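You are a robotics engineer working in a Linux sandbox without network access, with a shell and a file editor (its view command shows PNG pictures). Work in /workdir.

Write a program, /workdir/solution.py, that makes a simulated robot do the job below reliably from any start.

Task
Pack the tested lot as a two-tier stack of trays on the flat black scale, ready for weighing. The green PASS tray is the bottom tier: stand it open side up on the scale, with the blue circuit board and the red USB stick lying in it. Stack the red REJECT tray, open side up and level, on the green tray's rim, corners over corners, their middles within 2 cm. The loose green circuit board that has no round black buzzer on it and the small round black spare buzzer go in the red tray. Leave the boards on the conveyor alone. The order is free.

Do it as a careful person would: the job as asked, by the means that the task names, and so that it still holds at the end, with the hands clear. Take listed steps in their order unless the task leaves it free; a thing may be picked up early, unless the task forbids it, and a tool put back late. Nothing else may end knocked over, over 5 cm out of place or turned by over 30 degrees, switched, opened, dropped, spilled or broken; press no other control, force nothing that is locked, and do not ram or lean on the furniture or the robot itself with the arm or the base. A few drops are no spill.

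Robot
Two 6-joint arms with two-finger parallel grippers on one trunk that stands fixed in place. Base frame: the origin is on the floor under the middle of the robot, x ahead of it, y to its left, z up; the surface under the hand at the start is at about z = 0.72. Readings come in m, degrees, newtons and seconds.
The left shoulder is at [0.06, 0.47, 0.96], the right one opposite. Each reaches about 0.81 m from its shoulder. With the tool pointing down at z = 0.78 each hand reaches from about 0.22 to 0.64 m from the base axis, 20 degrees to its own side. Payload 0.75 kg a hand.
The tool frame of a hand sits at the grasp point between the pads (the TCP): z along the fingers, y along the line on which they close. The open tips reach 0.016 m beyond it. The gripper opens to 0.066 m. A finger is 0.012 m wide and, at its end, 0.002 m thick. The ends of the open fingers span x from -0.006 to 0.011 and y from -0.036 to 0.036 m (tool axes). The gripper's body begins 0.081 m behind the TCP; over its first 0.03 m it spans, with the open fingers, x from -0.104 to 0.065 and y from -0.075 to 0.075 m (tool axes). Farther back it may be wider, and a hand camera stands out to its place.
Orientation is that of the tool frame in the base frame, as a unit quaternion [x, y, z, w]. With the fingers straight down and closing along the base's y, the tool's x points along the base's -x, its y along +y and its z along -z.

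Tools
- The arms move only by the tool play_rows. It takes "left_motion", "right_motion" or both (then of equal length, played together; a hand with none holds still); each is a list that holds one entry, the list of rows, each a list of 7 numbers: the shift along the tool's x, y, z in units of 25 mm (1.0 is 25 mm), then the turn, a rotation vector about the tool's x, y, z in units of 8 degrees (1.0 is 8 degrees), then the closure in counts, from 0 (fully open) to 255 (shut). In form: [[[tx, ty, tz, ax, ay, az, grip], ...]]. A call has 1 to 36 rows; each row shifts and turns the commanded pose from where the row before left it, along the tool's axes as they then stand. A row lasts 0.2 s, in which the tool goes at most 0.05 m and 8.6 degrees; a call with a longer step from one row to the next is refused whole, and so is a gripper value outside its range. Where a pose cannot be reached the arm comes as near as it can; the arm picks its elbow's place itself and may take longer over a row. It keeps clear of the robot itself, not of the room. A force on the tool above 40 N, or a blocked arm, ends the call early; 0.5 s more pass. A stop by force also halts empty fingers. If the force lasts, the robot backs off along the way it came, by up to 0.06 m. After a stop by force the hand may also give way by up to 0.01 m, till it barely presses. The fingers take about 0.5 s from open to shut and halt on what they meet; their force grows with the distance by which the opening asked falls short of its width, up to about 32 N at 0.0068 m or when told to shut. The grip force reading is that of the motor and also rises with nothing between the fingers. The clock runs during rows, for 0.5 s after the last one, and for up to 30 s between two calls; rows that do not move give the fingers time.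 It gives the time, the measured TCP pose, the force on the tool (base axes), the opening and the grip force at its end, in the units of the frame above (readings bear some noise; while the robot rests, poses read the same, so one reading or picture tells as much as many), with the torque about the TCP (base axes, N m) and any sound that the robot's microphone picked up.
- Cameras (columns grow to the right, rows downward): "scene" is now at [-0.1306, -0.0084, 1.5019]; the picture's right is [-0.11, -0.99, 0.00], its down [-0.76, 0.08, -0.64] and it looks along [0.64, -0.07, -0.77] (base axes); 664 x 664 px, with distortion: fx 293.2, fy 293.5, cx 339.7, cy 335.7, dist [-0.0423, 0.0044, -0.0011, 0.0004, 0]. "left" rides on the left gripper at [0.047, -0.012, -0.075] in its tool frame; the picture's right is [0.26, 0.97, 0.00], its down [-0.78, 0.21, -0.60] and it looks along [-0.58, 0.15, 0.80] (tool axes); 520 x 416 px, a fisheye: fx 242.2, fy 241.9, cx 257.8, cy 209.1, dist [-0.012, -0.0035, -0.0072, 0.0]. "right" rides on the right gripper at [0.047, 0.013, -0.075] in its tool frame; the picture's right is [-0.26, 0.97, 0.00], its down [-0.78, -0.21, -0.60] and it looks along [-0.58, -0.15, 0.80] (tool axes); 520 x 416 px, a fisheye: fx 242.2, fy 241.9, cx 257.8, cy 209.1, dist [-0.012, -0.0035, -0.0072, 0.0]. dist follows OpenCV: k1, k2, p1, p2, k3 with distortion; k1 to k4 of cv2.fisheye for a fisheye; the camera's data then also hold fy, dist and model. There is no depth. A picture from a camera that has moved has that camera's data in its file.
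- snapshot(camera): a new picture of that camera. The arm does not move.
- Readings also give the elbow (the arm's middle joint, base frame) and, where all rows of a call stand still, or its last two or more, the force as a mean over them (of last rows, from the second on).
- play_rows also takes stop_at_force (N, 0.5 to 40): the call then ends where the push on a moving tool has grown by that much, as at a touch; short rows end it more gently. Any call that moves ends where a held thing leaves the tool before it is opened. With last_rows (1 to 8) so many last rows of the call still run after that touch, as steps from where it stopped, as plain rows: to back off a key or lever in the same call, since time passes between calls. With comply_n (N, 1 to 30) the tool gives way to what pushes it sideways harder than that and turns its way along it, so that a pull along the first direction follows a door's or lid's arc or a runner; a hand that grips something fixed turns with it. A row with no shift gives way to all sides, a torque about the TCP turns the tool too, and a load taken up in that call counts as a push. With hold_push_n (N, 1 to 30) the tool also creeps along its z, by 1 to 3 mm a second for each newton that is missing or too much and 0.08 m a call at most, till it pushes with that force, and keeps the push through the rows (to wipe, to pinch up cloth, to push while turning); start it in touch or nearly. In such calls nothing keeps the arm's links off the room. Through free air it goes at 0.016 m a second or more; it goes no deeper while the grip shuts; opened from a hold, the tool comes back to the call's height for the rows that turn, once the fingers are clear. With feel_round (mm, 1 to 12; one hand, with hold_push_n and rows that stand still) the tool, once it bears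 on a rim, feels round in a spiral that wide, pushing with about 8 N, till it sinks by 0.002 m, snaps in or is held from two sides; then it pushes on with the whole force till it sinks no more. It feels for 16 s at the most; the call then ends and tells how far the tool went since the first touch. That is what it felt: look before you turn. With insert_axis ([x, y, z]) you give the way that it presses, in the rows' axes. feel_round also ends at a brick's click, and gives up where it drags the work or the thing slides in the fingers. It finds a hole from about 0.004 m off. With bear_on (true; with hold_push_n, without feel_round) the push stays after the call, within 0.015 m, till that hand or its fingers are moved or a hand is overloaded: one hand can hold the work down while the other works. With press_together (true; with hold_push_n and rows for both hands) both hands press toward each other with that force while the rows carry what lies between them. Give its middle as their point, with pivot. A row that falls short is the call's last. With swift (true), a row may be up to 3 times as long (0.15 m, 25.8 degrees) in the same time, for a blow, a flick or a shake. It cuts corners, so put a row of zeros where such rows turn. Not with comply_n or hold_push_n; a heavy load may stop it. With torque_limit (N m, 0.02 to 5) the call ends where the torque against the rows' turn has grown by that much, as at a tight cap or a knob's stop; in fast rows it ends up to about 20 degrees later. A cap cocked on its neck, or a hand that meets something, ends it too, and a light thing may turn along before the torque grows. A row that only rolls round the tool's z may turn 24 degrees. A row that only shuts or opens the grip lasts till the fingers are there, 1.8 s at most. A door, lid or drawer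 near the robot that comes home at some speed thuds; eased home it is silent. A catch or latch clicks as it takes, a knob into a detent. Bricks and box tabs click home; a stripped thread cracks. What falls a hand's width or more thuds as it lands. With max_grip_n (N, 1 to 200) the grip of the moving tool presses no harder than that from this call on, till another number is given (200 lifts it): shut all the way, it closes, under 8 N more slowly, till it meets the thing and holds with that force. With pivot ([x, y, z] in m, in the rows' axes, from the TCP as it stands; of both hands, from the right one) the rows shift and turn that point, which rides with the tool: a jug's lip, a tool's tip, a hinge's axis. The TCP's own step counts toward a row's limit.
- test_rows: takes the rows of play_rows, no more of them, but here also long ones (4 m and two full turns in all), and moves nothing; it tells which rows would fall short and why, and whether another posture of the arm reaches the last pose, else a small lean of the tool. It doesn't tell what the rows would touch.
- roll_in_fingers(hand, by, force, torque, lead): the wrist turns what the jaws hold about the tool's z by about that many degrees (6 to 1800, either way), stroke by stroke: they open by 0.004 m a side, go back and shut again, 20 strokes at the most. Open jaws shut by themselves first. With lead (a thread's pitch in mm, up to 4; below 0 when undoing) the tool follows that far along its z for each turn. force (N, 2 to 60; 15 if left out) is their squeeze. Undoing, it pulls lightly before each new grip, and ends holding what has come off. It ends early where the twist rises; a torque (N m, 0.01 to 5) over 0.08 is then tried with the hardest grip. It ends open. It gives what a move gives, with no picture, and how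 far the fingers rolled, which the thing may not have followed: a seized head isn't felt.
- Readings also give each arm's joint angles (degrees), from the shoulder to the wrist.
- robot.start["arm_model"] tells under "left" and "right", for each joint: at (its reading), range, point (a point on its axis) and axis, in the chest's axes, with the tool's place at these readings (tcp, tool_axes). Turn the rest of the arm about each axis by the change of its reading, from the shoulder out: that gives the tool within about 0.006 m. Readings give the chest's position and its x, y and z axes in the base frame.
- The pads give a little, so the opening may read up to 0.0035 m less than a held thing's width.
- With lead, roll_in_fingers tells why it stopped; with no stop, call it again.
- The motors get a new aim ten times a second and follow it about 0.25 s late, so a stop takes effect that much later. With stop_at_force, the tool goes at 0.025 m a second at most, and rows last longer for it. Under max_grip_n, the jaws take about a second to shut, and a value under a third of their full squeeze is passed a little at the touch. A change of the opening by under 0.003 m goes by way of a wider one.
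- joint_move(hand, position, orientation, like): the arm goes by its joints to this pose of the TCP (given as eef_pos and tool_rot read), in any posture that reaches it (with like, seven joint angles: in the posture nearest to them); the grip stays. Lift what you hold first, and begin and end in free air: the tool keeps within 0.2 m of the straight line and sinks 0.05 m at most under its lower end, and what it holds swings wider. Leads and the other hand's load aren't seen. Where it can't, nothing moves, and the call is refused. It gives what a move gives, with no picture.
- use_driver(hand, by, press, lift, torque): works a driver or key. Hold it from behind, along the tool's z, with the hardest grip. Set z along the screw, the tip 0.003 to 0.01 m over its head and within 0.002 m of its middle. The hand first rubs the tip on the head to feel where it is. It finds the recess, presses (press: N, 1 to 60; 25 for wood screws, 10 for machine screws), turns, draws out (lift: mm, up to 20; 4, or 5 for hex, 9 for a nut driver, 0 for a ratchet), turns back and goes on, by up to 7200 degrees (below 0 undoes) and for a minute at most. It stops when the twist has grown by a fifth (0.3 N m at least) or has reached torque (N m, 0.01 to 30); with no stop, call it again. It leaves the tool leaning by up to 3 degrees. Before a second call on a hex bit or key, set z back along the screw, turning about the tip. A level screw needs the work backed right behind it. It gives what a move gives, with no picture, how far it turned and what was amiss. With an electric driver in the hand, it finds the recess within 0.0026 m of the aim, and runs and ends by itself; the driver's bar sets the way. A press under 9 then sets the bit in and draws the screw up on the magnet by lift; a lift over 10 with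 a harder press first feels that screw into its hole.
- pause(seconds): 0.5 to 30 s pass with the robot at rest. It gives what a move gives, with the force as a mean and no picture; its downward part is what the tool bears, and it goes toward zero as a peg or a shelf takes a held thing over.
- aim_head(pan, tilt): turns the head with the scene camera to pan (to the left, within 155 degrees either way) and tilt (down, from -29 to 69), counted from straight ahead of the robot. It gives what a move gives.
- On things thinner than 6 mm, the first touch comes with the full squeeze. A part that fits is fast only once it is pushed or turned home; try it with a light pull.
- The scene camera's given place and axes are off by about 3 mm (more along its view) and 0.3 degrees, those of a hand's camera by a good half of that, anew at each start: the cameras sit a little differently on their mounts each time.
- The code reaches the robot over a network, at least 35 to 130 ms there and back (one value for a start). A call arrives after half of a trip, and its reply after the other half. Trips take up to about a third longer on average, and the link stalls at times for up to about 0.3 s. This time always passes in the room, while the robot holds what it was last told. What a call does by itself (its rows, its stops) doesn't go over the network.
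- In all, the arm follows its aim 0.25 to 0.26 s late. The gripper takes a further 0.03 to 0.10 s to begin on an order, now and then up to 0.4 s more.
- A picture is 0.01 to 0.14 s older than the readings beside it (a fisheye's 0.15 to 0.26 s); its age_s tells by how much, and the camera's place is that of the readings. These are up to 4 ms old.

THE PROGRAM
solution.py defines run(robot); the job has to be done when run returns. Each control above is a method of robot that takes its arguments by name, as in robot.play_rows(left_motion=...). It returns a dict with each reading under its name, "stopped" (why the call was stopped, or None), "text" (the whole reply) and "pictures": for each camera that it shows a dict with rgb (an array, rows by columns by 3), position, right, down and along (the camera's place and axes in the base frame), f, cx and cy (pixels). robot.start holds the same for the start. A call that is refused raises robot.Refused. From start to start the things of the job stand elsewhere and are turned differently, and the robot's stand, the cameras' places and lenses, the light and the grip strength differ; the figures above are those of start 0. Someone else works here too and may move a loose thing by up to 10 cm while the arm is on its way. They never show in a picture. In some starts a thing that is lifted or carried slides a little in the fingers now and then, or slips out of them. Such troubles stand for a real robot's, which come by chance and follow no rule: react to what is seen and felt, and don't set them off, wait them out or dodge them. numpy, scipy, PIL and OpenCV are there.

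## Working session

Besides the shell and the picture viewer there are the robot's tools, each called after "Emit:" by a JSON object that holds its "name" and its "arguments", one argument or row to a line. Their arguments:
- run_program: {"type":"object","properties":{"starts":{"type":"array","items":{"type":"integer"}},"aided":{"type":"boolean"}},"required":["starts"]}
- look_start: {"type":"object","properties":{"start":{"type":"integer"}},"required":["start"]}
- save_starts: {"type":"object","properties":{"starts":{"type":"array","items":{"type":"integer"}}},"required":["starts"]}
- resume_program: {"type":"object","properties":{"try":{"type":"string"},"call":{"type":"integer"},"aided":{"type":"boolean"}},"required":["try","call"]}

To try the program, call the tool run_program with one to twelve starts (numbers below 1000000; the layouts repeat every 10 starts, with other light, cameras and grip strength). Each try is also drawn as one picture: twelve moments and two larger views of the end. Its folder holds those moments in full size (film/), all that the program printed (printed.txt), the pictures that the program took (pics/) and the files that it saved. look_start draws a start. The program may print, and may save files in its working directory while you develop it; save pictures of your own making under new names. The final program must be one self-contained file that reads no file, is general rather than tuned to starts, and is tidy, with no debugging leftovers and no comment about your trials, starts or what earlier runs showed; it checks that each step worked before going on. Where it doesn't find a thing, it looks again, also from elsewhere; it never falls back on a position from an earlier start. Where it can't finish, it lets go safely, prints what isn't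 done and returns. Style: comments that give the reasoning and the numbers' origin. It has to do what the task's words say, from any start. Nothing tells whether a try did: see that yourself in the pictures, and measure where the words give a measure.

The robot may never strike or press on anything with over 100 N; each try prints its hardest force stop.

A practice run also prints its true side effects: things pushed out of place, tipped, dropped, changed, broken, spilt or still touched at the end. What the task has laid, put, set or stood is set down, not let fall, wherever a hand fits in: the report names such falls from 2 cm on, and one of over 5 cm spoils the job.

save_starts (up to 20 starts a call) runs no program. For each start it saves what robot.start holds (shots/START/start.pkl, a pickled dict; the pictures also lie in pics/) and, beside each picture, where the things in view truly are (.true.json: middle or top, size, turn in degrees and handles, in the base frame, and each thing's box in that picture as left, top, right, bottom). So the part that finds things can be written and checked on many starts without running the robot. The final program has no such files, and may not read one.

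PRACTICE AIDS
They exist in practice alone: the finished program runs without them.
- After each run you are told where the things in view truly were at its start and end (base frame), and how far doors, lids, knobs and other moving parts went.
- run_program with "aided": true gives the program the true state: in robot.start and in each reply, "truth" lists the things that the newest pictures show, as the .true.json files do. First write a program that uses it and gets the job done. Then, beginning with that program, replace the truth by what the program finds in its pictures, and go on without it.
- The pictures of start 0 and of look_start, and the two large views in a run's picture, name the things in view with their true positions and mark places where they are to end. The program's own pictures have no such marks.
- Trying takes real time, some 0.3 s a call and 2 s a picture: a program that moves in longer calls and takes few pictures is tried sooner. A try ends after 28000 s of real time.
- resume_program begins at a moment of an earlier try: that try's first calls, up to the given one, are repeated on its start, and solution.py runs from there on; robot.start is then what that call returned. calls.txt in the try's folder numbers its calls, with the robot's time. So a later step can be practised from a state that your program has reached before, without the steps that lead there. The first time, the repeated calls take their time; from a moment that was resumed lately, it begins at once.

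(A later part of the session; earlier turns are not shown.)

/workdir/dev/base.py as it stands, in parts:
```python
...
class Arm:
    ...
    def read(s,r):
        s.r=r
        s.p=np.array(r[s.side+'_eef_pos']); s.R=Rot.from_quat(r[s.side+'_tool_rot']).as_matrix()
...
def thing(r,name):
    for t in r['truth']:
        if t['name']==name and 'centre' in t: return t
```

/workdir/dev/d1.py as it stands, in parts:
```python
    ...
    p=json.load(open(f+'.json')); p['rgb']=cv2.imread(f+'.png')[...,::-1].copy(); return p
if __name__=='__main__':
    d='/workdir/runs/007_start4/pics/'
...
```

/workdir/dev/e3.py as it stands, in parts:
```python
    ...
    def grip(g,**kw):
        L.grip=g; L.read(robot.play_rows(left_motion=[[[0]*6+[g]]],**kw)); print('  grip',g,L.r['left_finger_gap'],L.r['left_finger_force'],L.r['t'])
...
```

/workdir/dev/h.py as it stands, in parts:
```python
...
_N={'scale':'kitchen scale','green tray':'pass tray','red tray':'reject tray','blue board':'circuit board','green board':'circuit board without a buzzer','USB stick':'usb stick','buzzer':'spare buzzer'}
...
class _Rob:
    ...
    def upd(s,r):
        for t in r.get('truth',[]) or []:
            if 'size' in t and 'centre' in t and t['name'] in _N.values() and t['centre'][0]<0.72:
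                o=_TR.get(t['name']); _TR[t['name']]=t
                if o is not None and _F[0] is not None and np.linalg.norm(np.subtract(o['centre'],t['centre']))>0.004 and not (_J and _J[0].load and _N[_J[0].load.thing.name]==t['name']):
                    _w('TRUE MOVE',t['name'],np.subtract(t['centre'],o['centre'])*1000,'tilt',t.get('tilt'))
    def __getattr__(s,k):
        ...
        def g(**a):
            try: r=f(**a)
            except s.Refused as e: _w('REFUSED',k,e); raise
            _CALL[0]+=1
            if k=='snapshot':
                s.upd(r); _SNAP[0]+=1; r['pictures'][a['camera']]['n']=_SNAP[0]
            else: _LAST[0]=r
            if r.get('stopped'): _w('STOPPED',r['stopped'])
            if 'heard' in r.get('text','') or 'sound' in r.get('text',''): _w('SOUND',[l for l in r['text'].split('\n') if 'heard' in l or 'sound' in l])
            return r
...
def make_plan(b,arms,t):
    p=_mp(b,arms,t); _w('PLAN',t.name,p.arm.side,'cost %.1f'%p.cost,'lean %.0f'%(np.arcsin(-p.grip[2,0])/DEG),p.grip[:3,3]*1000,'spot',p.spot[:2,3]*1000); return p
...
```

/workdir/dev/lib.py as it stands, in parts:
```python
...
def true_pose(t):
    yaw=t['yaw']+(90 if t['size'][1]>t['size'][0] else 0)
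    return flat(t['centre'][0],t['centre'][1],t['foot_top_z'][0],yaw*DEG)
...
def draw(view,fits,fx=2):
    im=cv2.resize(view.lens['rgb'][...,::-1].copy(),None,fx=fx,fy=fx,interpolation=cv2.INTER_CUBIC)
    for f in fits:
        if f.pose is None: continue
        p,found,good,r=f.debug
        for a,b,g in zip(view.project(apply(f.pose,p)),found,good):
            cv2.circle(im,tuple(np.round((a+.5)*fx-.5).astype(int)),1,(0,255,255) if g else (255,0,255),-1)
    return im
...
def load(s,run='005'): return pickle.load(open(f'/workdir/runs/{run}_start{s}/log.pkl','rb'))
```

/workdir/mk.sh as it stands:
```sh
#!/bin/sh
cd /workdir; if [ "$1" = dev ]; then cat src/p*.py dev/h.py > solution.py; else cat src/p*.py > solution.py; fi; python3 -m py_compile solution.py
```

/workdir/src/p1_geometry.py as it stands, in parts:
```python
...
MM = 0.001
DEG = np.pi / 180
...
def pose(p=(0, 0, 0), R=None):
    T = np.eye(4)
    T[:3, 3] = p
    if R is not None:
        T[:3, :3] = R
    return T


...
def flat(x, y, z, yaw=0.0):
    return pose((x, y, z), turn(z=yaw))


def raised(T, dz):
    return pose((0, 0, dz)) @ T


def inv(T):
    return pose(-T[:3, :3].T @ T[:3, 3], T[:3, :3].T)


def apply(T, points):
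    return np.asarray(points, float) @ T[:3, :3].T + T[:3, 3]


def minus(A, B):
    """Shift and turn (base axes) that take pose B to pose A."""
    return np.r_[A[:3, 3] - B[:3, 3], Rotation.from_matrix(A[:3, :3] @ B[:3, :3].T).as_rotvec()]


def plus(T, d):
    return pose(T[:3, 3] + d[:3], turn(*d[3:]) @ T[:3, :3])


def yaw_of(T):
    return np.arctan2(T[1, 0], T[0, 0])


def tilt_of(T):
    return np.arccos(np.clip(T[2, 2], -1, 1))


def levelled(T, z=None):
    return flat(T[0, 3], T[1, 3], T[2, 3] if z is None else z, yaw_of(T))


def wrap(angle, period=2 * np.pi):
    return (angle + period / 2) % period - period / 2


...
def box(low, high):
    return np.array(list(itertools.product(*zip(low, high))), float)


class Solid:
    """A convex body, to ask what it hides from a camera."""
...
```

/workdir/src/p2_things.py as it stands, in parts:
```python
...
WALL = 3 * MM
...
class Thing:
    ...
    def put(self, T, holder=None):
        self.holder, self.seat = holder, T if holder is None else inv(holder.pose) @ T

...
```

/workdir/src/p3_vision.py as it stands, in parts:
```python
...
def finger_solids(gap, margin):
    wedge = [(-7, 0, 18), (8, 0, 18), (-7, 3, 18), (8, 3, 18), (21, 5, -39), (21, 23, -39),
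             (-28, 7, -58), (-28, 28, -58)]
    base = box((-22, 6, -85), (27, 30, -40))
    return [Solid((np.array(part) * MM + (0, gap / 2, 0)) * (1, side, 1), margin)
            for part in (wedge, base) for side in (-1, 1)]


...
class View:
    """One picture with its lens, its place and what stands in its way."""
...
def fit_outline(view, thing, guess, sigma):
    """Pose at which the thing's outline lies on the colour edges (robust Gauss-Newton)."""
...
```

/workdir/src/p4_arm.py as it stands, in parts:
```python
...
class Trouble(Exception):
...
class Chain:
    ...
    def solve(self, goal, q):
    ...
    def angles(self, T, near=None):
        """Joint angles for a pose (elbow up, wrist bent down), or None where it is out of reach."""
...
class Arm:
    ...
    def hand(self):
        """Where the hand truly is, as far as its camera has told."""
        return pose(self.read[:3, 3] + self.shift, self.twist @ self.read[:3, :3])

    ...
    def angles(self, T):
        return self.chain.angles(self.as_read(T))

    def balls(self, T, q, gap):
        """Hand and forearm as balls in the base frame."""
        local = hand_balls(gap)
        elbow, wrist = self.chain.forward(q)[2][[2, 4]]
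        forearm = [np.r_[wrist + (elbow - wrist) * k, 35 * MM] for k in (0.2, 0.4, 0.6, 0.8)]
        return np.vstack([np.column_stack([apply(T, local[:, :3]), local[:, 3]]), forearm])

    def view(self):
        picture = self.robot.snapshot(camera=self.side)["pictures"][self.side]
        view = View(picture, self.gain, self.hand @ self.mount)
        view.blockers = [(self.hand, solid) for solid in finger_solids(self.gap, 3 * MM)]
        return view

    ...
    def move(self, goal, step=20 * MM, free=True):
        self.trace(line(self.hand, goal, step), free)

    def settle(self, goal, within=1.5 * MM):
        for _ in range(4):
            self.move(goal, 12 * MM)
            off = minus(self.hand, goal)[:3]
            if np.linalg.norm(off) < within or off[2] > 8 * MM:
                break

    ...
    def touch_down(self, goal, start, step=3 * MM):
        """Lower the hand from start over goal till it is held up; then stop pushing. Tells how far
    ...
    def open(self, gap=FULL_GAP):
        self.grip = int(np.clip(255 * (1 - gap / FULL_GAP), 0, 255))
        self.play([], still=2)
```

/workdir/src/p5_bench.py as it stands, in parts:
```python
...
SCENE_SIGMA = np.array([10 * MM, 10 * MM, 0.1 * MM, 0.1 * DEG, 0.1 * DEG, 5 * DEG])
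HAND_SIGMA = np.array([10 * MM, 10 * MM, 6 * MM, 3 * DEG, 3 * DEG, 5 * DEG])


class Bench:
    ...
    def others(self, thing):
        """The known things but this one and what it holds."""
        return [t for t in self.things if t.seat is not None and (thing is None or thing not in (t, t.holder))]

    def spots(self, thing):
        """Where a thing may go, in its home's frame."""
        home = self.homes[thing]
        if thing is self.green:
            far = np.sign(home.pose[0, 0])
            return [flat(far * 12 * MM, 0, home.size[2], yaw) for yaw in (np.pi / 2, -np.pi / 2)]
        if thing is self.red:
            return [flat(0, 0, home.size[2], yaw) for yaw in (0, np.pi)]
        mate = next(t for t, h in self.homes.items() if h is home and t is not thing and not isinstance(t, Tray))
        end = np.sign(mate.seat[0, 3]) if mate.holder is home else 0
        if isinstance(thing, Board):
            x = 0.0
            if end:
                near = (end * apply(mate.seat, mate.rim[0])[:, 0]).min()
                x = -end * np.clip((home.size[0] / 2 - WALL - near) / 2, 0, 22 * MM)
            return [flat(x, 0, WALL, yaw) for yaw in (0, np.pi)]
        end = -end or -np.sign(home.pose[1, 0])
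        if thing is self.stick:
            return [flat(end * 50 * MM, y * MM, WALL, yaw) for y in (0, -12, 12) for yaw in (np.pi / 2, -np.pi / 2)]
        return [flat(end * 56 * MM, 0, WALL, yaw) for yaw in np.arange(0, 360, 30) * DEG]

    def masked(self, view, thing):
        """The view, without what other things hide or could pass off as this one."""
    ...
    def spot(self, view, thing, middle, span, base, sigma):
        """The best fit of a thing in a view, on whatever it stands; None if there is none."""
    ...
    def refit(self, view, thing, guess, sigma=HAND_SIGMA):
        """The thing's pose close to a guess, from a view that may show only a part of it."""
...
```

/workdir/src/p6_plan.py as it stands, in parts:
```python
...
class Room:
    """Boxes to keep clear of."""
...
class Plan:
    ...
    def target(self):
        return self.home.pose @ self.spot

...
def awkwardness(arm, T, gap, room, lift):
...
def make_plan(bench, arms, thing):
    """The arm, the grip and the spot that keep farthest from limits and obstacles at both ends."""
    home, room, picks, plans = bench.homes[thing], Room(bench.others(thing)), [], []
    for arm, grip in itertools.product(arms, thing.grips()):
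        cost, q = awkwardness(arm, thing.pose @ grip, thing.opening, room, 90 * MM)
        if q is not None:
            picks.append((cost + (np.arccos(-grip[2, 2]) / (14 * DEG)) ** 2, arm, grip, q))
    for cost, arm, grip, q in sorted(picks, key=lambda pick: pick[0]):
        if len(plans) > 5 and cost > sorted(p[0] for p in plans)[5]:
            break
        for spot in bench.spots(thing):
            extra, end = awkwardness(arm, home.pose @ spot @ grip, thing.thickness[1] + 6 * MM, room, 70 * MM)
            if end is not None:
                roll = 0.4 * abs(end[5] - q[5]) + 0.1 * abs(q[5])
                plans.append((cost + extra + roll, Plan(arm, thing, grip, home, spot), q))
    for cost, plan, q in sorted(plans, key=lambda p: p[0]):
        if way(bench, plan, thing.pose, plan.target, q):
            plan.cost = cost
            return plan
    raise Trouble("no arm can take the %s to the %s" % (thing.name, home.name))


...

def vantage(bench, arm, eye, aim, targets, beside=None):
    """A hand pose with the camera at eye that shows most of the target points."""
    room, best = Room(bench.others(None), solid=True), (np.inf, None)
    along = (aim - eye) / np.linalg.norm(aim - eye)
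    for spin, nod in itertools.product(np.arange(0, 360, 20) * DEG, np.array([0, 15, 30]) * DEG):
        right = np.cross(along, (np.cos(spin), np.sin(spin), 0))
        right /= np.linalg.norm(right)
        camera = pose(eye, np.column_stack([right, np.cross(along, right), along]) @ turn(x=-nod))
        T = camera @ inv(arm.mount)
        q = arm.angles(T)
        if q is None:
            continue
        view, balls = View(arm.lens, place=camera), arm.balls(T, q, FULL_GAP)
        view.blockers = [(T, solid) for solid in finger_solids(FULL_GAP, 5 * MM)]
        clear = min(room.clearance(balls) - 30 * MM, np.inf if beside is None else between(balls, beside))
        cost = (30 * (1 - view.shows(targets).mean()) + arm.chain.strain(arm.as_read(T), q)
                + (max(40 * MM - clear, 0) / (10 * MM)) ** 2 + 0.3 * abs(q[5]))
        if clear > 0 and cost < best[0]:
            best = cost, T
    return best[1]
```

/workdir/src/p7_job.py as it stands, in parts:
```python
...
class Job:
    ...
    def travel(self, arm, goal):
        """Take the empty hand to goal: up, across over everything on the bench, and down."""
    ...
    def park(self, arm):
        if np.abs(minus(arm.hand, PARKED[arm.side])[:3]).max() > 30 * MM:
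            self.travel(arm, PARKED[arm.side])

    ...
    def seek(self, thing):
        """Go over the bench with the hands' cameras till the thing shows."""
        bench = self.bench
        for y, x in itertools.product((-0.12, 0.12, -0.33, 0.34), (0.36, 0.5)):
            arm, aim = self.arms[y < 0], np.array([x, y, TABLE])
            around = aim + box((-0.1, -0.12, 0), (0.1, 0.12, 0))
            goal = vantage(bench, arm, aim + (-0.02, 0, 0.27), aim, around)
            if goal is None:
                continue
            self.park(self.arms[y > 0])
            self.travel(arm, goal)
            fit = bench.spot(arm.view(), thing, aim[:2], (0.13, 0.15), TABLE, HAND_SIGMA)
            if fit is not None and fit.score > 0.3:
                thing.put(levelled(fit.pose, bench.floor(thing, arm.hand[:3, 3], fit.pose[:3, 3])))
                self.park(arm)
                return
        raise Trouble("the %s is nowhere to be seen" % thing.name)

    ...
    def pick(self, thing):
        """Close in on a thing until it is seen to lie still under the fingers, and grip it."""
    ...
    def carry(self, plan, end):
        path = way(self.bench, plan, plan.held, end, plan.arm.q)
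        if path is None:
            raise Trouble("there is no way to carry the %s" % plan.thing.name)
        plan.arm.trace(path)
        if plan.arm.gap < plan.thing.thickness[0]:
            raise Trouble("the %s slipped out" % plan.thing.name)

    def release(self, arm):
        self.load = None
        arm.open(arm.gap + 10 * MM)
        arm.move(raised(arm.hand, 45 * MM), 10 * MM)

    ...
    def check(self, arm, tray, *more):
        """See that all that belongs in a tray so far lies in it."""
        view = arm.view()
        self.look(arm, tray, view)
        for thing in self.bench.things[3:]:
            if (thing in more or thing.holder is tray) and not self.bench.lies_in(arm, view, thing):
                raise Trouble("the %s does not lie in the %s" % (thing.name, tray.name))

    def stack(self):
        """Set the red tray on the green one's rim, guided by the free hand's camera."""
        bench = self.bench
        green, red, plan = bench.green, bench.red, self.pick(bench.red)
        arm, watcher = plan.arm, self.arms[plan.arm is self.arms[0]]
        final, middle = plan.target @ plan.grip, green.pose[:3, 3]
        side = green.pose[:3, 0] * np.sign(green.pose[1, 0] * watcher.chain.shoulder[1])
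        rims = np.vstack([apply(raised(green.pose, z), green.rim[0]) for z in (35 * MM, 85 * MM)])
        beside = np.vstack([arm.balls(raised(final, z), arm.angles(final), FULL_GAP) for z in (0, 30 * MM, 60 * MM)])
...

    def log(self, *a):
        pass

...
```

Emit:
{"name": "run_program", "arguments": {
  "starts": [4],
  "aided": true
}}

```text
start 4: the program ran to its end; ended at 424 s after 238 calls; force stops 0; side effects: buzzer tipped; picture: runs/008_start4/film.png
truly, at the start (base frame, m): pass tray middle [0.38, 0.154, 0.737], turned -90.0 degrees; kitchen scale pan top [0.428, -0.046, 0.738], turned -90.0 degrees; circuit board middle [0.495, 0.171, 0.727], turned 0.0 degrees; pass tray top [0.38, 0.154, 0.723], turned -90.0 degrees; usb stick middle [0.571, -0.342, 0.724], turned 155.0 degrees; reject tray middle [0.36, -0.314, 0.737], turned -90.0 degrees; circuit board without a buzzer middle [0.414, 0.321, 0.726], turned 144.0 degrees; reject tray top [0.36, -0.314, 0.723], turned -90.0 degrees; spare buzzer middle [0.55, -0.109, 0.725], turned -87.0 degrees; kitchen scale tare button middle [0.324, -0.101, 0.739], slid to -0.0 (shut 0.0, open 0.002); kitchen scale middle [0.41, -0.046, 0.729], turned -90.0 degrees; black stop button middle [0.6, 0.33, 0.779], slid to -0.0 (shut 0.0, open 0.005); green start button middle [0.6, 0.39, 0.779], slid to -0.0 (shut 0.0, open 0.005); number five board carrier middle [0.63, 0.004, 0.733], turned 0.0 degrees; red emergency stop middle [0.695, 0.335, 0.799], slid to 0.0 (shut 0.0, open 0.008); station selector middle [0.6, 0.455, 0.784], turned to 60.0 degrees (shut 0.0, open 120.0)
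truly, at the end (base frame, m): pass tray middle [0.424, -0.056, 0.755], turned -89.0 degrees; kitchen scale pan top [0.428, -0.046, 0.738], turned -90.0 degrees; pass tray top [0.424, -0.056, 0.741], turned -89.0 degrees; reject tray middle [0.427, -0.058, 0.79], turned -90.0 degrees; circuit board without a buzzer middle [0.426, -0.048, 0.783], turned 180.0 degrees; reject tray top [0.427, -0.058, 0.776], turned -90.0 degrees; spare buzzer middle [0.478, -0.128, 0.783], turned -179.0 degrees; kitchen scale tare button middle [0.324, -0.101, 0.739], slid to -0.0 (shut 0.0, open 0.002); station selector middle [0.6, 0.455, 0.784], turned to 60.0 degrees (shut 0.0, open 120.0); green start button middle [0.6, 0.39, 0.779], slid to -0.0 (shut 0.0, open 0.005); speed dial middle [0.6, 0.525, 0.784], turned to 60.0 degrees (shut 0.0, open 120.0); black stop button middle [0.6, 0.33, 0.779], slid to -0.0 (shut 0.0, open 0.005); direction switch middle [0.6, 0.595, 0.784], turned to 90.0 degrees (shut 0.0, open 90.0); kitchen scale middle [0.41, -0.046, 0.729], turned -90.0 degrees
truly, parts that move: kitchen scale tare button slides from 0 (shut) to 2 (open) mm: -0 at the start, -0 to -0 on the way, -0 at the end; black stop button slides from 0 (shut) to 5 (open) mm: -0 at the start, -0 to -0 on the way, -0 at the end; green start button slides from 0 (shut) to 5 (open) mm: -0 at the start, -0 to -0 on the way, -0 at the end; red emergency stop slides from 0 (shut) to 8 (open) mm: 0 at the start, 0 to 0 on the way, 0 at the end; station selector turns from 0 (shut) to 120 (open) degrees: 60 at the start, 60 to 60 on the way, 60 at the end; speed dial turns from 0 (shut) to 120 (open) degrees: 60 at the start, 60 to 60 on the way, 60 at the end; direction switch turns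 from 0 (shut) to 90 (open) degrees: 90 at the start, 90 to 90 on the way, 90 at the end; main switch turns from 0 (shut) to 90 (open) degrees: 90 at the start, 90 to 90 on the way, 90 at the end
Trying again, as the left hand cannot watch the stack.
```

```bash
cd /workdir && cut -c1-200 runs/008_start4/log.txt | grep -v "survey" | sed 's/  */ /g'
```

```text
[6] PLAN buzzer right cost 3.0 lean 14 [-2.9 0. 17.5] spot [-56. 0.]
[9] see right red tray moved 0 0.78 1.00 [0.8 1. ] err [10.6 1.5 0. -0.6 0. ] shift [ 3.7 1.7 -0.2] [ 3.8 0.8 -5.7]
[12] see right buzzer moved 5 0.30 0.83 [2.7 2.9] err [ 3.8 0.9 -3. 87. 0. ]
[14] refit buzzer 1.00 21 [ 1.6 1.8 -4.2 -0.1 -0.4 0. ] err [ 5.4 2.6 -7.1 87. 0.4]
[23] touch right hand-goal [ 0.1 -0.7 6.8 0.1 -0.2 -0.1] Fz -6.0 gap 30.4
[24] picked buzzer gap 11.6
[26] refit buzzer 1.00 6 [-3.2 2.6 1.5 -0. -0. 0. ] err [ 9.3 2.3 -2.3 89. 0.2]
[26] refit red tray 0.95 37 [-0.6 -0. 0.7 -0. 0. 0.9] err [9.9 1.5 0.7 0.3 0. ]
[37] touch right hand-goal [ 0.9 0.5 -1.5 0.3 -0.3 0. ] Fz -7.9 gap 11.6
[41] TRUE MOVE spare buzzer [ 5. -4. -58.] tilt 0
[41] see right red tray moved 0 0.59 1.00 [0.8 0.9] err [8.9 1.5 0. 0.3 0. ] shift [ 2.4 0.3 -1.2] [ 4.2 1.1 -5.1]
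[41] see right buzzer moved 4 0.49 1.00 [2.8 2.4] err [ 8.6 -0.8 -4.9 89.3 0. ]
[41] LAID buzzer red tray seat [-60.2 -1.3 3. 0. 0. ] true [ 58. 2. 4. -89.] tilt 0
[43] PLAN green tray left cost 0.3 lean -0 [78.5 -1. 29. ] spot [12. 0.]
[46] see left green tray moved 0 0.84 1.00 [0.4 1. ] err [10.7 7.2 0. 0.2 0. ] shift [10.8 8.5 2.3] [ 1. -0.4 -3.3]
[48] refit green tray 1.00 50 [ 0.3 0.1 0.9 -0.2 0.3 0.2] err [11. 7.3 0.9 0.3 0.4]
[52] picked green tray gap 2.1
[54] refit green tray 1.00 15 [ 0.5 1.1 -1.3 0.3 0.1 0.4] err None
[61] touch left hand-goal [ 1.2 -0.8 1.2 -0.5 -0.3 -0. ] Fz -7.1 gap 2.1
[63] LAID green tray None seat true [ 15. 2. 32. -89.] tilt 1
[66] TRUE MOVE pass tray [ -2. -4. -16.] tilt 0
[66] PLAN USB stick right cost 9.6 lean -14 [ 4.8 -0. 17. ] spot [-50. -12.]
[68] see right green tray moved 0 0.84 1.00 [0.6 0.9] err [12.9 4.3 -0. -0.1 0. ] shift [2.6 3. 0.6] [ 4.7 2.9 -4.1]
[71] see right USB stick moved 11 0.81 0.85 [2.9 2.9] err [ 9.5 2.9 -1.8 -0.1 0. ]
[73] refit USB stick 0.85 51 [ 2.2 2.2 0.4 -0.1 0.2 0.3] err [11.7 5.1 -1.4 0.2 0.3]
[84] touch right hand-goal [-0.8 -0.7 3.1 -0.3 0.3 0.2] Fz -6.5 gap 35.9
[85] picked USB stick gap 17.0
[87] refit USB stick 0.67 20 [ 1.1 -0.6 3.2 0.1 -0.4 -0.1] err [14.6 6.5 2. 0.1 0.3]
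[87] refit green tray 1.00 55 [-2.5 1.3 1.2 -0.1 -0.4 0.9] err [10.4 5.6 1.2 0.8 0.4]
[95] touch right hand-goal [ 0.9 0.6 1.9 -0. -0.3 -0.2] Fz -5.9 gap 17.0
[99] TRUE MOVE pass tray [ 1. -8. 0.] tilt 0
[99] TRUE MOVE usb stick [ 0. 1. -53.] tilt 0
[99] see right green tray moved 0 0.81 1.00 [0.6 0.9] err [ 9.4 13.6 -0. -0.2 0. ] shift [ 0. 11.3 -0.2] [ 5. 3.5 -4. ]
[99] see right USB stick moved 4 0.96 1.00 [2.7 2.9] err [15.2 13.7 2.4 -0.7 0. ]
[99] LAID USB stick green tray seat [-46.2 -14.2 3. -89.5 0. ] true [ 46.2 8.2 4. -89. ] tilt 0
[101] PLAN blue board left cost 4.5 lean 14 [-12.2 -24.2 22.4] spot [20. 0.]
[103] see left green tray moved 0 0.77 1.00 [0.4 0.6] err [13.3 3.4 -0. -0.9 0. ] shift [14.3 6.8 0.6] [-0.1 -1.2 -3.9]
[107] see left blue board moved 14 0.37 0.69 [0.8 1.8] err [18.8 3.6 -3.8 -0.3 0. ]
[107] PLAN blue board left cost 13.1 lean 14 [12.2 24.2 22.4] spot [20. 0.]
[112] see left blue board moved 5 0.37 0.63 [1.2 2.1] err [14.6 5.6 -1.3 -0.3 0. ]
[114] refit blue board 0.92 71 [-0.1 0.6 -0.1 0.2 0.8 0.1] err [14.5 6.2 -1.4 -0.1 0.9]
[121] touch left hand-goal [ 2.3 -1. 4. -0.3 -0.5 -0.2] Fz -6.2 gap 24.1
[122] picked blue board gap 4.6
[124] refit blue board 1.00 35 [ 0.6 -1.3 -0.9 0.4 0.2 0.2] err [14.1 5.2 -1.5 0.3 0.2]
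[124] refit green tray 1.00 39 [ 0.1 0.5 0.5 -0.7 0.2 0.1] err [13.3 4. 0.5 -0.8 0.7]
[132] touch left hand-goal [ 0.9 -2.4 -0.5 -0.5 -0.3 -0.2] Fz -7.0 gap 4.6
[136] TRUE MOVE circuit board [ 1. -1. -50.] tilt 0
[136] see left green tray moved 0 0.75 1.00 [0.4 0.6] err [13.3 4. -0. -0.8 0. ] shift [14. 8.4 0. ] [-0.2 -1.3 -3.7]
[136] see left blue board moved 2 0.47 0.75 [1.2 2.1] err [13.1 5.8 0.9 -0.6 0. ]
[136] see left USB stick moved 1 0.94 1.00 [3. 2.5] err [19.3 4.2 1.9 -1.3 0. ]
[136] LAID blue board green tray seat [17.8 0.1 3. -0.8 0. ] true [-16. 0.3 4. -1. ] tilt 0
[138] PLAN red tray right cost 0.3 lean -7 [ 2.9 58.5 29.6] spot [0. 0.]
[141] see right red tray moved 0 0.65 1.00 [0.5 0.6] err [ 9.6 1.5 0. -0.6 0. ] shift [ 1.5 11.2 -0.2] [ 3.4 1.2 -6.4]
[143] refit red tray 0.99 85 [-1.5 3.8 -1. 0.6 0.6 0.8] err [ 8.1 5.3 -1. 0.2 0.8]
[147] picked red tray gap 2.3
[147] TROUBLE the left hand cannot watch the stack
[150] touch right hand-goal [ 1.9 0.4 -1.2 0.1 -0.4 0. ] Fz -6.6 gap 2.3
[155] TRUE MOVE reject tray [4. 0. 0.] tilt 0
[155] PLAN red tray right cost 0.2 lean -0 [-78.5 -1. 29. ] spot [0. 0.]
[158] see right red tray moved 0 0.86 1.00 [0.4 0.9] err [11.1 1.9 0. -0.8 0. ] shift [13.5 3. 1.5] [ 4. -0.3 -6.3]
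[160] refit red tray 1.00 49 [-0.5 2.5 1. 0.5 -0.5 0.7] err [10.7 4.4 1. -0. 0.7]
[164] picked red tray gap 2.2
[166] TRUE MOVE spare buzzer [ 2. -9. 1.] tilt 90
[166] see left green tray moved 0 0.59 1.00 [0.4 0.8] err [13.1 3.8 -0. -0.5 0. ] shift [12.1 6. -0.7] [ 0.8 -1.5 -3.6]
[166] see left blue board moved 2 0.76 0.99 [1.4 2.2] err [13. 3.8 1.8 -0.4 0. ]
[166] see left USB stick moved 0 0.95 1.00 [3. 2.7] err [18.9 4.2 2.4 -1. 0. ]
[168] TRUE MOVE spare buzzer [105. 261. 71.] tilt 90
[168] refit red tray 1.00 65 [-2.6 5.8 0.9 -0.1 1.9 1.5] err [11.8 5.3 2.8 -0.2 2.5]
[168] stack off [-5.3 5.5 19.8 -0.4 2.5 1.3] true [-4. 4. 17. 1. 0.] 3
[172] TRUE MOVE spare buzzer [ 4. -9. -1.] tilt 90
[172] refit red tray 1.00 66 [ 0.3 -0.2 -0.1 0.1 0.5 -0.3] err [12.2 5.9 0. -0.8 0.6]
[172] stack off [ 0.1 -0.9 17. -0.1 0.6 -0.3] true [ 1. -3. 17. 0. 0.] 1
[177] TRUE MOVE spare buzzer [ -1. 1. -11.] tilt 90
[177] refit red tray 1.00 67 [ 0.2 0.3 0.6 -0.1 0.7 -0.1] err [11.9 6.1 1.5 -0.7 1.1]
[177] stack off [-0.2 0.3 6.5 0.1 1.1 -0.2] true [ 1. -2. 5. 0. 0.] 1
[182] refit red tray 1.00 67 [ 0.1 0.3 0.3 -0. 0.2 0.1] err [12.3 6.7 1.5 -0.1 0.1]
[182] stack off [ 0.2 -0.1 7.5 -0. 0.1 0.4] true [ 1. -3. 6. 0. 0.] 0
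[188] touch right hand-goal [ 1.4 0.9 0.4 0.2 -0.1 -0.5] Fz -7.6 gap 2.2
[189] TRUE MOVE spare buzzer [ 1. 0. -7.] tilt 90
[189] refit red tray 1.00 66 [ 0. -0.2 1. -0. 0.4 -0.1] err [12.3 6.6 1.7 -0.1 0.3]
[189] stack off [ 2.2 0.9 1.7 0.2 0.3 -0.6] true [ 3. -2. 0. -1. 0.] 0
[194] refit red tray 1.00 90 [ 2.7 1.1 2. -0. 0.2 -0.6] err [12.8 6.9 2. -0.1 0.2]
[194] stack off [ 2.7 1.1 2. -0. 0.2 -0.6] true [ 3. -2. 0. -1. 0.] 0
[194] STACKED [ 1.1 -2.7 35. -0.6 0. ] true [ 2.1 3. 35. -1. ] tilt 0
[196] refit red tray 1.00 108 [-2.2 -2.9 0. -0. -0. 0.5] err [10.6 4. 0. 0.4 0. ]
[196] PLAN green board left cost 2.7 lean 14 [12.2 24.2 22.4] spot [11.5 0. ]
[198] see left red tray moved 0 0.83 1.00 [0.4 0.6] err [12.8 6.9 -0. -0.1 0. ] shift [14.2 10. 0.6] [ 0.1 -1.2 -3.3]
[201] see left green board moved 12 0.60 0.79 [1.4 1.1] err [15.7 11. -1.6 0.4 0. ]
[203] TRUE MOVE circuit board without a buzzer [-46. 18. 0.] tilt 0
[203] refit green board 0.09 6 [-11.3 11.3 -1.2 0.5 -0.3 -89.9] err None
[207] see left green board moved 50 0.56 0.79 [1.4 1.6] err [15.1 10.8 -2.6 0.3 0. ]
[207] PLAN green board left cost 3.1 lean 14 [12.2 24.2 22.4] spot [11.5 0. ]
[211] see left green board moved 0 0.70 0.91 [1.3 0.8] err [15.6 10.9 -1.5 0.4 0. ]
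[213] refit green board 0.82 63 [-1.2 0. -1.9 0.9 -1.5 -0. ] err [14.4 10.9 -3.5 0.4 1.7]
[220] touch left hand-goal [ 1.9 -0.8 3.7 -0.3 -0.6 -0. ] Fz -4.6 gap 24.3
[221] picked green board gap 4.7
[223] refit green board 1.00 34 [ 0.9 -0.2 -0.1 0.8 0.9 0.1] err [13.3 9.4 0.4 0. 0.6]
[223] refit red tray 1.00 41 [ 0.7 1.1 0.9 -1. 0.2 0.2] err [13.5 7.9 0.9 0.1 1.1]
[232] touch left hand-goal [-0.7 -0.9 1.3 -0.2 0.1 -0.1] Fz -3.9 gap 4.6
[236] TRUE MOVE circuit board without a buzzer [ -1. 0. -57.] tilt 0
[236] see left red tray moved 0 0.77 1.00 [0.4 0.6] err [13.5 7.9 -0. 0.1 0. ] shift [14.7 10.7 0.7] [ 0.2 -1.1 -3.1]
[236] see left green board moved 1 0.62 0.97 [0.8 1.2] err [13.5 8.6 -1. -0.4 0. ]
[236] see left buzzer moved 54 0.54 1.00 [3. 3.] err [16. 5.2 0.9 89.1 0. ]
[236] LAID green board red tray seat [10.6 1. 3. -0.5 0. ] true [-10. -1. 4. -0.] tilt 0
[238] refit red tray 1.00 108 [-2.8 -3.9 0. -0. -0. 0.3] err [10.7 4. 0. 0.4 0. ]
[238] END cpu 40 t 423.4 | buzzer [ 70. 51. 3. -89.] tilt 90 | green tray [ 14. -10. 18. -89.] tilt 0 | USB stick [ 46.2 8.2 4. -89. ] tilt 0 | blue board [-16. 0.3 4. -1. ] tilt 0 | r
```

View /workdir/runs/008_start4/film.png

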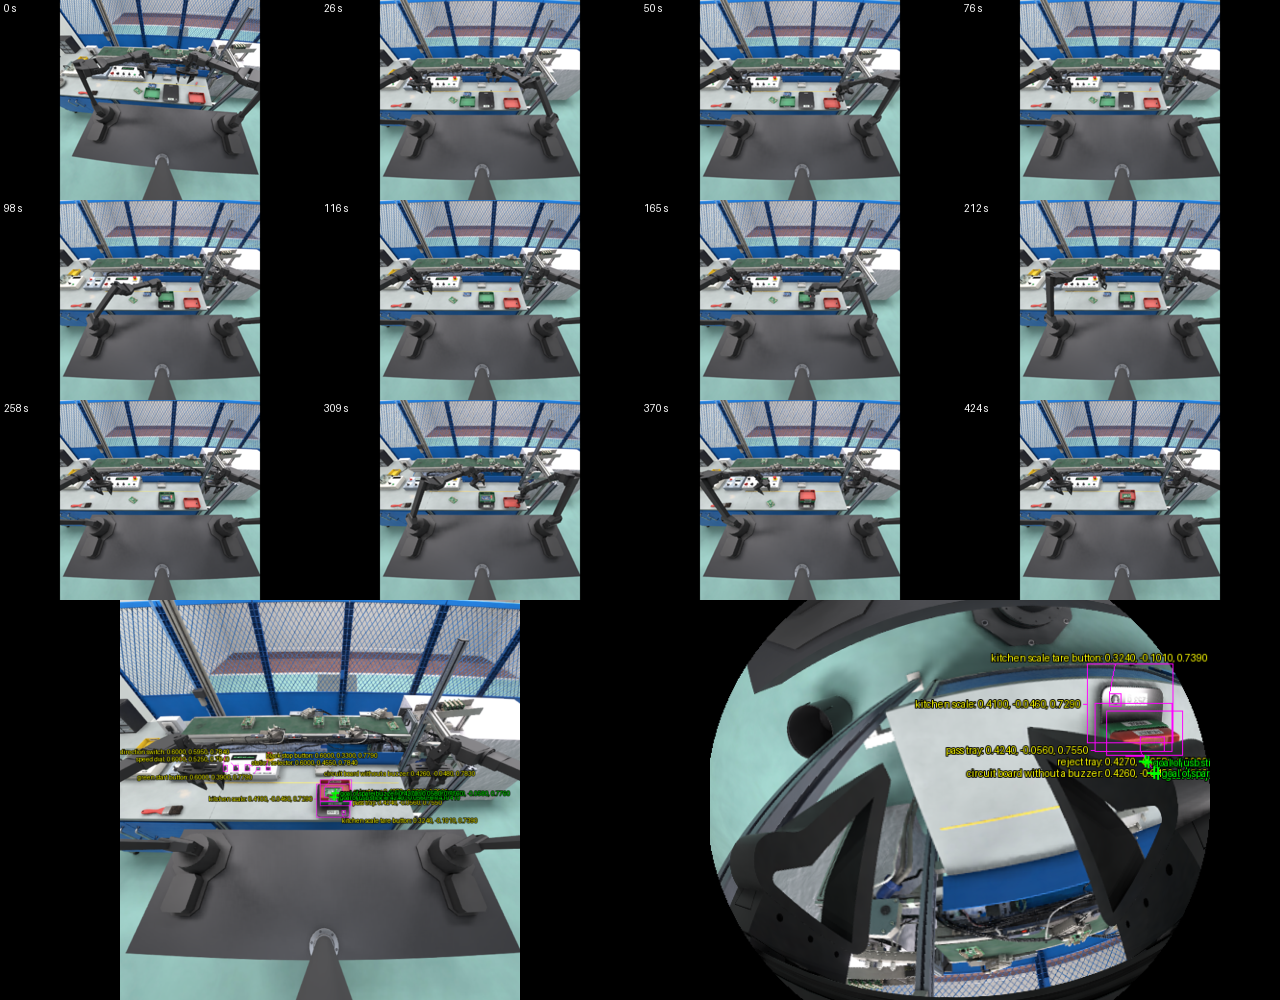

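```bash
cd /workdir && cat > dev/cases.py <<'E'
from lib import *
import copy
def load_cases(run):
    d=glob.glob('/workdir/runs/'+run+'*')[0] if not os.path.isdir('/workdir/runs/'+run) else '/workdir/runs/'+run
    D=pickle.load(open(d+'/cases.pkl','rb')); fs=sorted(f for f in glob.glob(d+'/pics/*.png') if not os.path.basename(f).startswith('000'))
    for c in D['cases']:
        c['file']=fs[c['n']-1]; c['cam']=c['file'][:-4].split('_')[-1]; c['gain']=D['gains'][c['cam']]; c['run']=os.path.basename(d)
    return D['cases']
def restore(c):
    lens=dict(c['lens']); lens['rgb']=cv2.imread(c['file'])[...,::-1].copy()
    v=View(lens,c['gain'],c['place'].copy())
    for T,corners,n,o in c['blockers']:
        s=Solid.__new__(Solid); s.corners,s.normals,s.offsets=corners,n,o; v.blockers.append((T,s))
    b=Bench(); N={t.name:t for t in b.things}
    for t,(h,seat) in zip(b.things,c['state']): t.holder,t.seat=N.get(h),seat
    return b,v,N[c['thing']]
def err(T,T0):
    if T is None or T0 is None: return None
    return np.r_[(T[:3,3]-T0[:3,3])*1000,wrap(yaw_of(T)-yaw_of(T0),np.pi)/DEG,tilt_of(T)/DEG]
E
cd dev; python3 - <<'E'
from cases import *
C=load_cases('008_start4'); ims=[]
for c in C:
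    if 160<c['call']<196 and 'tray' in c['thing']:
        print(c['call'],c['thing'],os.path.basename(c['file']),np.array(c['lens']['position'])*1000,np.array(c['lens']['along'])*100,c['place'][:3,3]*1000)
        if c['call'] in (166,182,194):
            b,v,t=restore(c); g=c['args'][0] if c['kind']=='refit' else t.pose
            f=fit_outline(b.masked(v,t),t,g,HAND_SIGMA); ims.append(draw(v,[f],2)[100:700,200:860])
cv2.imwrite('../v/a.png',np.hstack(ims))
E
```

```text
166 green tray 197_left.png [424.5  -1.1 989.2] [ 22.7  18.3 -95.7] [435.8   9.  988.9]
168 red tray 199_left.png [424.8  -1.9 989.4] [ 22.9  18.1 -95.7] [433.6   5.  987.9]
172 red tray 203_left.png [424.8  -2.3 989.2] [ 22.9  18.  -95.7] [433.6   5.  987.9]
177 red tray 208_left.png [424.5  -3.  988.8] [ 22.9  17.9 -95.7] [433.6   5.  987.9]
182 red tray 214_left.png [424.5  -3.2 988.3] [ 22.9  18.  -95.7] [433.6   5.  987.9]
189 red tray 221_left.png [424.4  -3.3 987.4] [ 22.8  18.  -95.7] [433.6   5.  987.9]
194 red tray 227_left.png [424.3  -3.4 986.8] [ 22.7  18.1 -95.7] [433.6   5.  987.9]
```

View /workdir/v/a.png

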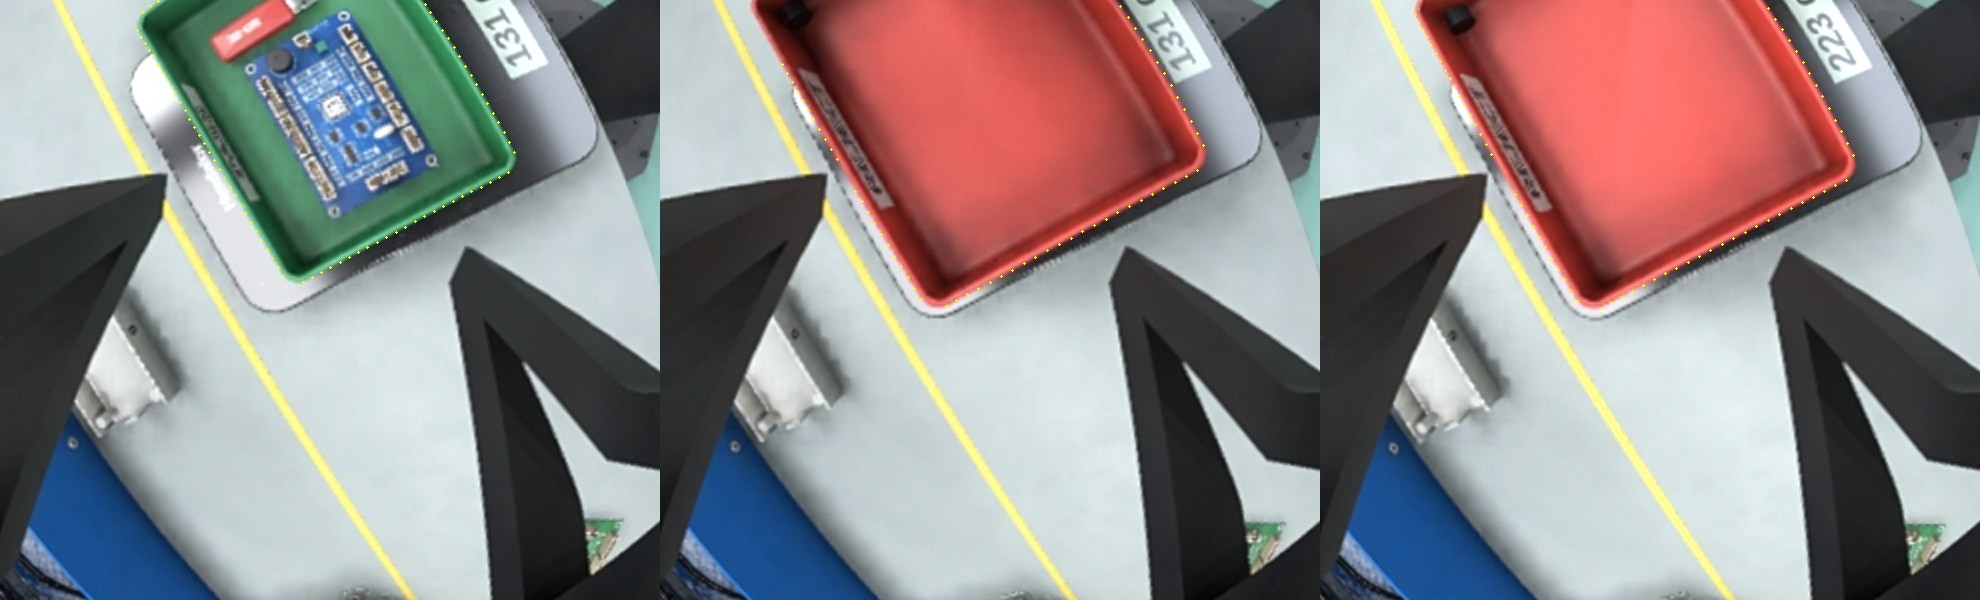

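```bash
cd /workdir && cat > dev/ed.py <<'E'
def sub(f,a,b,n=1):
    f='/workdir/'+f; s=open(f).read(); assert s.count(a)>=1,(f,a); open(f,'w').write(s.replace(a,b) if n==0 else s.replace(a,b,n))
def between(f,a,b,new):
    f='/workdir/'+f; s=open(f).read(); i=s.index(a); j=s.index(b,i) if b else len(s); open(f,'w').write(s[:i]+new+s[j:])
E
cd dev && python3 - <<'E'
from ed import *
sub('src/p4_arm.py','''        view = View(picture, self.gain, self.hand @ self.mount)
''','''        view = View(picture, self.gain)
        self.read = view.place @ inv(self.mount)
        self.q = self.chain.solve(self.read, self.q)[0]
        view.place = self.hand @ self.mount
''')
sub('src/p5_bench.py','''            x = 0.0
            if end:
                near = (end * apply(mate.seat, mate.rim[0])[:, 0]).min()
                x = -end * np.clip((home.size[0] / 2 - WALL - near) / 2, 0, 22 * MM)
            return [flat(x, 0, WALL, yaw) for yaw in (0, np.pi)]
''','''            near = (end * apply(mate.seat, mate.rim[0])[:, 0]).min() if end else np.inf
            x = -end * np.clip(thing.size[0] / 2 + 9 * MM - near, 0, 23 * MM)
            return [flat(x, 0, WALL, yaw) for yaw in (0, np.pi)]
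''')
sub('src/p5_bench.py','end * 50 * MM','end * 44 * MM')
sub('src/p5_bench.py','[flat(end * 56 * MM, 0, WALL, yaw) for yaw in np.arange(0, 360, 30) * DEG]','[flat(end * 50 * MM, y * MM, WALL, yaw) for y in (-27, 27) for yaw in np.arange(0, 360, 30) * DEG]')
sub('src/p6_plan.py','''    home, room, picks, plans = bench.homes[thing], Room(bench.others(thing)), [], []
''','''    home, room, picks, plans = bench.homes[thing], Room(t for t in bench.others(None) if t is not thing), [], []
''')
sub('src/p6_plan.py','''            extra, end = awkwardness(arm, home.pose @ spot @ grip, thing.thickness[1] + 6 * MM, room, 70 * MM)
''','''            final = home.pose @ spot @ grip
            extra, end = awkwardness(arm, final, thing.thickness[1] + 4 * MM, room, 70 * MM)
            if thing is bench.red:
                extra += (78 * MM - (final - home.pose)[1, 3] * np.sign(arm.chain.shoulder[1])) / (15 * MM)
''')
sub('src/p7_job.py','arm.open(arm.gap + 10 * MM)','arm.open(arm.gap + 8 * MM)')
# several eyes for the watcher
sub('src/p6_plan.py','''def vantage(bench, arm, eye, aim, targets, beside=None):
    """A hand pose with the camera at eye that shows most of the target points."""
    room, best = Room(bench.others(None), solid=True), (np.inf, None)
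    along = (aim - eye) / np.linalg.norm(aim - eye)
    for spin, nod in itertools.product(np.arange(0, 360, 20) * DEG, np.array([0, 15, 30]) * DEG):
''','''def vantage(bench, arm, eyes, aim, targets, beside=None):
    """A hand pose with the camera at one of eyes that shows most of the target points."""
    room, best = Room(bench.others(None), solid=True), (np.inf, None)
    for eye, spin, nod in itertools.product(eyes, np.arange(0, 360, 20) * DEG, np.array([0, 15, 30]) * DEG):
        along = (aim - eye) / np.linalg.norm(aim - eye)
''')
sub('src/p6_plan.py','''        if clear > 0 and cost < best[0]:''','''        cost += np.linalg.norm(eye - eyes[0]) / (20 * MM)
        if clear > 0 and cost < best[0]:''')
sub('src/p7_job.py','aim + (-0.02, 0, 0.27), aim','[aim + (-0.02, 0, 0.27)], aim')
between('src/p7_job.py','    def stack(self):','    def log(','''    def post(self, plan, watcher):
        """A pose from which the free hand's camera looks down on both rims, clear of the other hand."""
        arm, green, final = plan.arm, plan.home, plan.target @ plan.grip
        middle, side = green.pose[:3, 3], np.sign(watcher.chain.shoulder[1])
        rims = np.vstack([apply(raised(green.pose, z), green.rim[0]) for z in (35 * MM, 85 * MM)])
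        beside = np.vstack([arm.balls(raised(final, z), arm.q, 20 * MM)[:-4] for z in (0, 30 * MM, 60 * MM)])
        eyes = [middle + (x, side * y, 0.25) for y in (0.06, 0.1, 0.14) for x in (0, -0.04, 0.04)]
        post = vantage(self.bench, watcher, eyes, middle + (0, 0, 50 * MM), rims, beside)
        if post is None:
            raise Trouble("the %s hand cannot watch the stack" % watcher.side)
        return post

    def stack(self):
        """Set the red tray on the green one's rim, guided by the free hand's camera."""
        bench = self.bench
        green, red, plan = bench.green, bench.red, self.pick(bench.red)
        arm, watcher = plan.arm, self.arms[plan.arm is self.arms[0]]
        self.travel(watcher, self.post(plan, watcher))
        self.check(watcher, green)
        self.carry(plan, plan.target)

        def offset(guess):
            view = watcher.view()
            body = Solid(box((-0.104, -0.075, -0.25), (0.065, 0.075, -0.081)), 8 * MM)
            view.blockers += [(arm.hand, solid) for solid in finger_solids(arm.gap, 10 * MM) + [body]]
            T = bench.refit(view, red, guess)
            if T is None:
                raise Trouble("the red tray is not to be seen over the green one")
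            plan.grip = inv(T) @ arm.hand
            self.log("seen", T, plan)
            return minus(T, plan.target)

        offset(plan.held)
        for height in (18 * MM, 7 * MM):
            arm.settle(raised(plan.target, height) @ plan.grip)
            offset(plan.held)
        aim = np.zeros(6)
        for again in (True, True, False):
            arm.touch_down(plus(plan.target, aim) @ plan.grip, 5 * MM, 2 * MM)
            off = offset(plan.held)
            if not again or np.linalg.norm(off[:2]) < 2 * MM and np.abs(off[3:]).max() < 1.5 * DEG:
                break
            aim[:2] -= 0.7 * np.clip(off[:2], -3 * MM, 3 * MM)
            arm.move(raised(arm.hand, 10 * MM))
        red.put(plan.target)
        self.release(arm)
        self.park(arm)
        off = offset(plan.target)
        red.put(plus(plan.target, off))
        if np.abs(off[:2]).max() > 8 * MM or abs(off[5]) > 5 * DEG or tilt_of(red.pose) > 2.5 * DEG:
            raise Trouble("the red tray does not stand squarely on the green one")
        red.put(levelled(red.pose, plan.target[2, 3]), green)

''')
# heights of small things stay at their floor
sub('src/p5_bench.py','''HAND_SIGMA = np.array([10 * MM, 10 * MM, 6 * MM, 3 * DEG, 3 * DEG, 5 * DEG])
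''','''HAND_SIGMA = np.array([10 * MM, 10 * MM, 6 * MM, 3 * DEG, 3 * DEG, 5 * DEG])
''')
sub('dev/h.py',"and not (_J and _J[0].load and _N[_J[0].load.thing.name]==t['name']):","and t['name'] not in _LOADED:")
sub('dev/h.py',"_J=[]","_J=[]; _LOADED=set()")
sub('dev/h.py',"""            if k=='snapshot':
                s.upd(r);""","""            if _J and _J[0].load: _LOADED.update(_N[x.name] for x in _J[0].bench.things if _J[0].load.thing in (x,x.holder))
            if k=='snapshot':
                s.upd(r)
                if not _J[0].load and a['camera']=='scene': _LOADED.clear()
               """)
E
grep -n "_SNAP\[0\]+=1" h.py | cut -c1-80; cat > c1.py <<'E'
# offline: plans from the true layouts
from lib import *
import time
NAMES={'kitchen scale':'scale','pass tray':'green','reject tray':'red','circuit board':'blue','circuit board without a buzzer':'board','usb stick':'stick','spare buzzer':'buzzer'}
class R: pass
def make(i):
    r=R(); r.start=pickle.load(open(f'/workdir/shots/{i}/start.pkl','rb')); j=Job(r); LOG,_=load(20+i%10)
    for n,a in NAMES.items(): getattr(j.bench,a).put(true_pose(LOG[1]['truth'][n]))
    return j
if __name__=='__main__':
  for i in range(10):
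    j=make(i); b=j.bench; out=''; t0=time.time()
    for t,h in b.homes.items():
        try: p=make_plan(b,j.arms,t)
        except Trouble as e: out+='| %s NONE '%t.name; t.put(h.pose@b.spots(t)[0],h); continue
        a=p.arm; q0=a.angles(t.pose@p.grip); q1=a.angles(h.pose@p.spot@p.grip); lean=np.arcsin(-p.grip[2,0])/DEG
        out+='| %s%s c%.0f l%.0f r%.0f>%.0f '%(t.name[0]+t.name.split()[-1][0],a.side[0],p.cost,lean,q0[5]/DEG,q1[5]/DEG)
        if t is b.red:
            w=j.arms[a is j.arms[0]]; P=j.post(p,w)
            out+='w%s eye%s'%((((p.target@p.grip)-h.pose)[:2,3]*1000).round(),(((P@w.mount)-h.pose)[:2,3]*1000).round())
        t.put(h.pose@p.spot,h)
    print(i,out,'%.1fs'%(time.time()-t0))
E
python3 c1.py; cd ..; ./mk.sh dev
```

```text
36:                _SNAP[0]+=1; r['pictures'][a['camera']]['n']=_SNAP[0]
0 | bbr c5 l-28 r-117>-45 | gtr c1 l7 r61>46 | Usr c9 l7 r30>48 | bbl c5 l21 r54>-44 | rtr c1 l-0 r25>-141 w[ -1. -78.] eye[-40. 100.]| gbl c7 l-28 r14>135  7.6s
1 | bbr c2 l-14 r-11>-12 | gtl c0 l-0 r20>43 | Usr c7 l-7 r-78>-122 | bbl c3 l7 r35>-48 | rtr c1 l7 r48>55 w[ -1. -78.] eye[  0. 100.]| gbl c1 l-7 r49>133  17.6s
2 | bbr c5 l-28 r-86>-42 | gtl c0 l-0 r49>56 | Usr c7 l14 r-69>-141 | bbl c4 l14 r-94>-38 | rtr c1 l-0 r25>-135 w[ -1. -78.] eye[  0. 100.]| gbl c9 l14 r40>-33  14.4s
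3 | bbr c3 l14 r21>127 | gtl c0 l-0 r21>50 | Usr c6 l-7 r-29>50 | bbl c3 l-0 r-83>-36 | rtr c0 l-0 r44>53 w[  1. -78.] eye[  0. 100.]| gbl c0 l-0 r-38>-36  9.3s
4 | bbr c3 l14 r41>111 | gtl c0 l-0 r36>50 | Usr c6 l-7 r-135>-129 | bbl c4 l7 r-63>-39 | rtr c0 l-0 r14>44 w[  1. -78.] eye[  0. 100.]| gbl c2 l14 r-125>-43  7.7s
5 | bbr c2 l-14 r-21>-23 | gtr c1 l-0 r-121>-34 | Usr c6 l-0 r57>48 | bbl c4 l14 r46>-37 | rtr c0 l-7 r8>38 w[  3. -78.] eye[  0. 100.]| gbl c2 l14 r-125>-35  23.3s
6 | bbr c2 l-14 r-84>-69 | gtl c0 l-0 r-37>-35 | Usr c6 l7 r27>58 | bbl c8 l28 r108>-80 | rtr c0 l-0 r21>50 w[  1. -78.] eye[  0. 100.]| gbl c1 l-0 r-87>-41  18.1s
7 | bbr c2 l-14 r-24>-27 | gtl c2 l-14 r-23>-112 | Usr c6 l-0 r55>46 | bbl c5 l21 r67>-40 | rtr c1 l-0 r32>-138 w[ -1. -78.] eye[  0. 100.]| gbl c5 l-28 r42>138  15.0s
8 | bbr c3 l-14 r-95>-22 | gtl c0 l-0 r56>52 | Usr c6 l-0 r18>47 | bbl c3 l7 r67>-37 | rtr c1 l-7 r29>-128 w[ -3. -78.] eye[  0. 100.]| gbl c4 l14 r37>-38  13.5s
9 | bbr c3 l-0 r-43>-69 | gtl c0 l-0 r12>50 | Usr c6 l7 r30>57 | bbl c20 l7 r-14>-41 | rtr c0 l-0 r18>50 w[  1. -78.] eye[  0. 100.]| gbl c0 l-0 r-65>-35  12.2s
```

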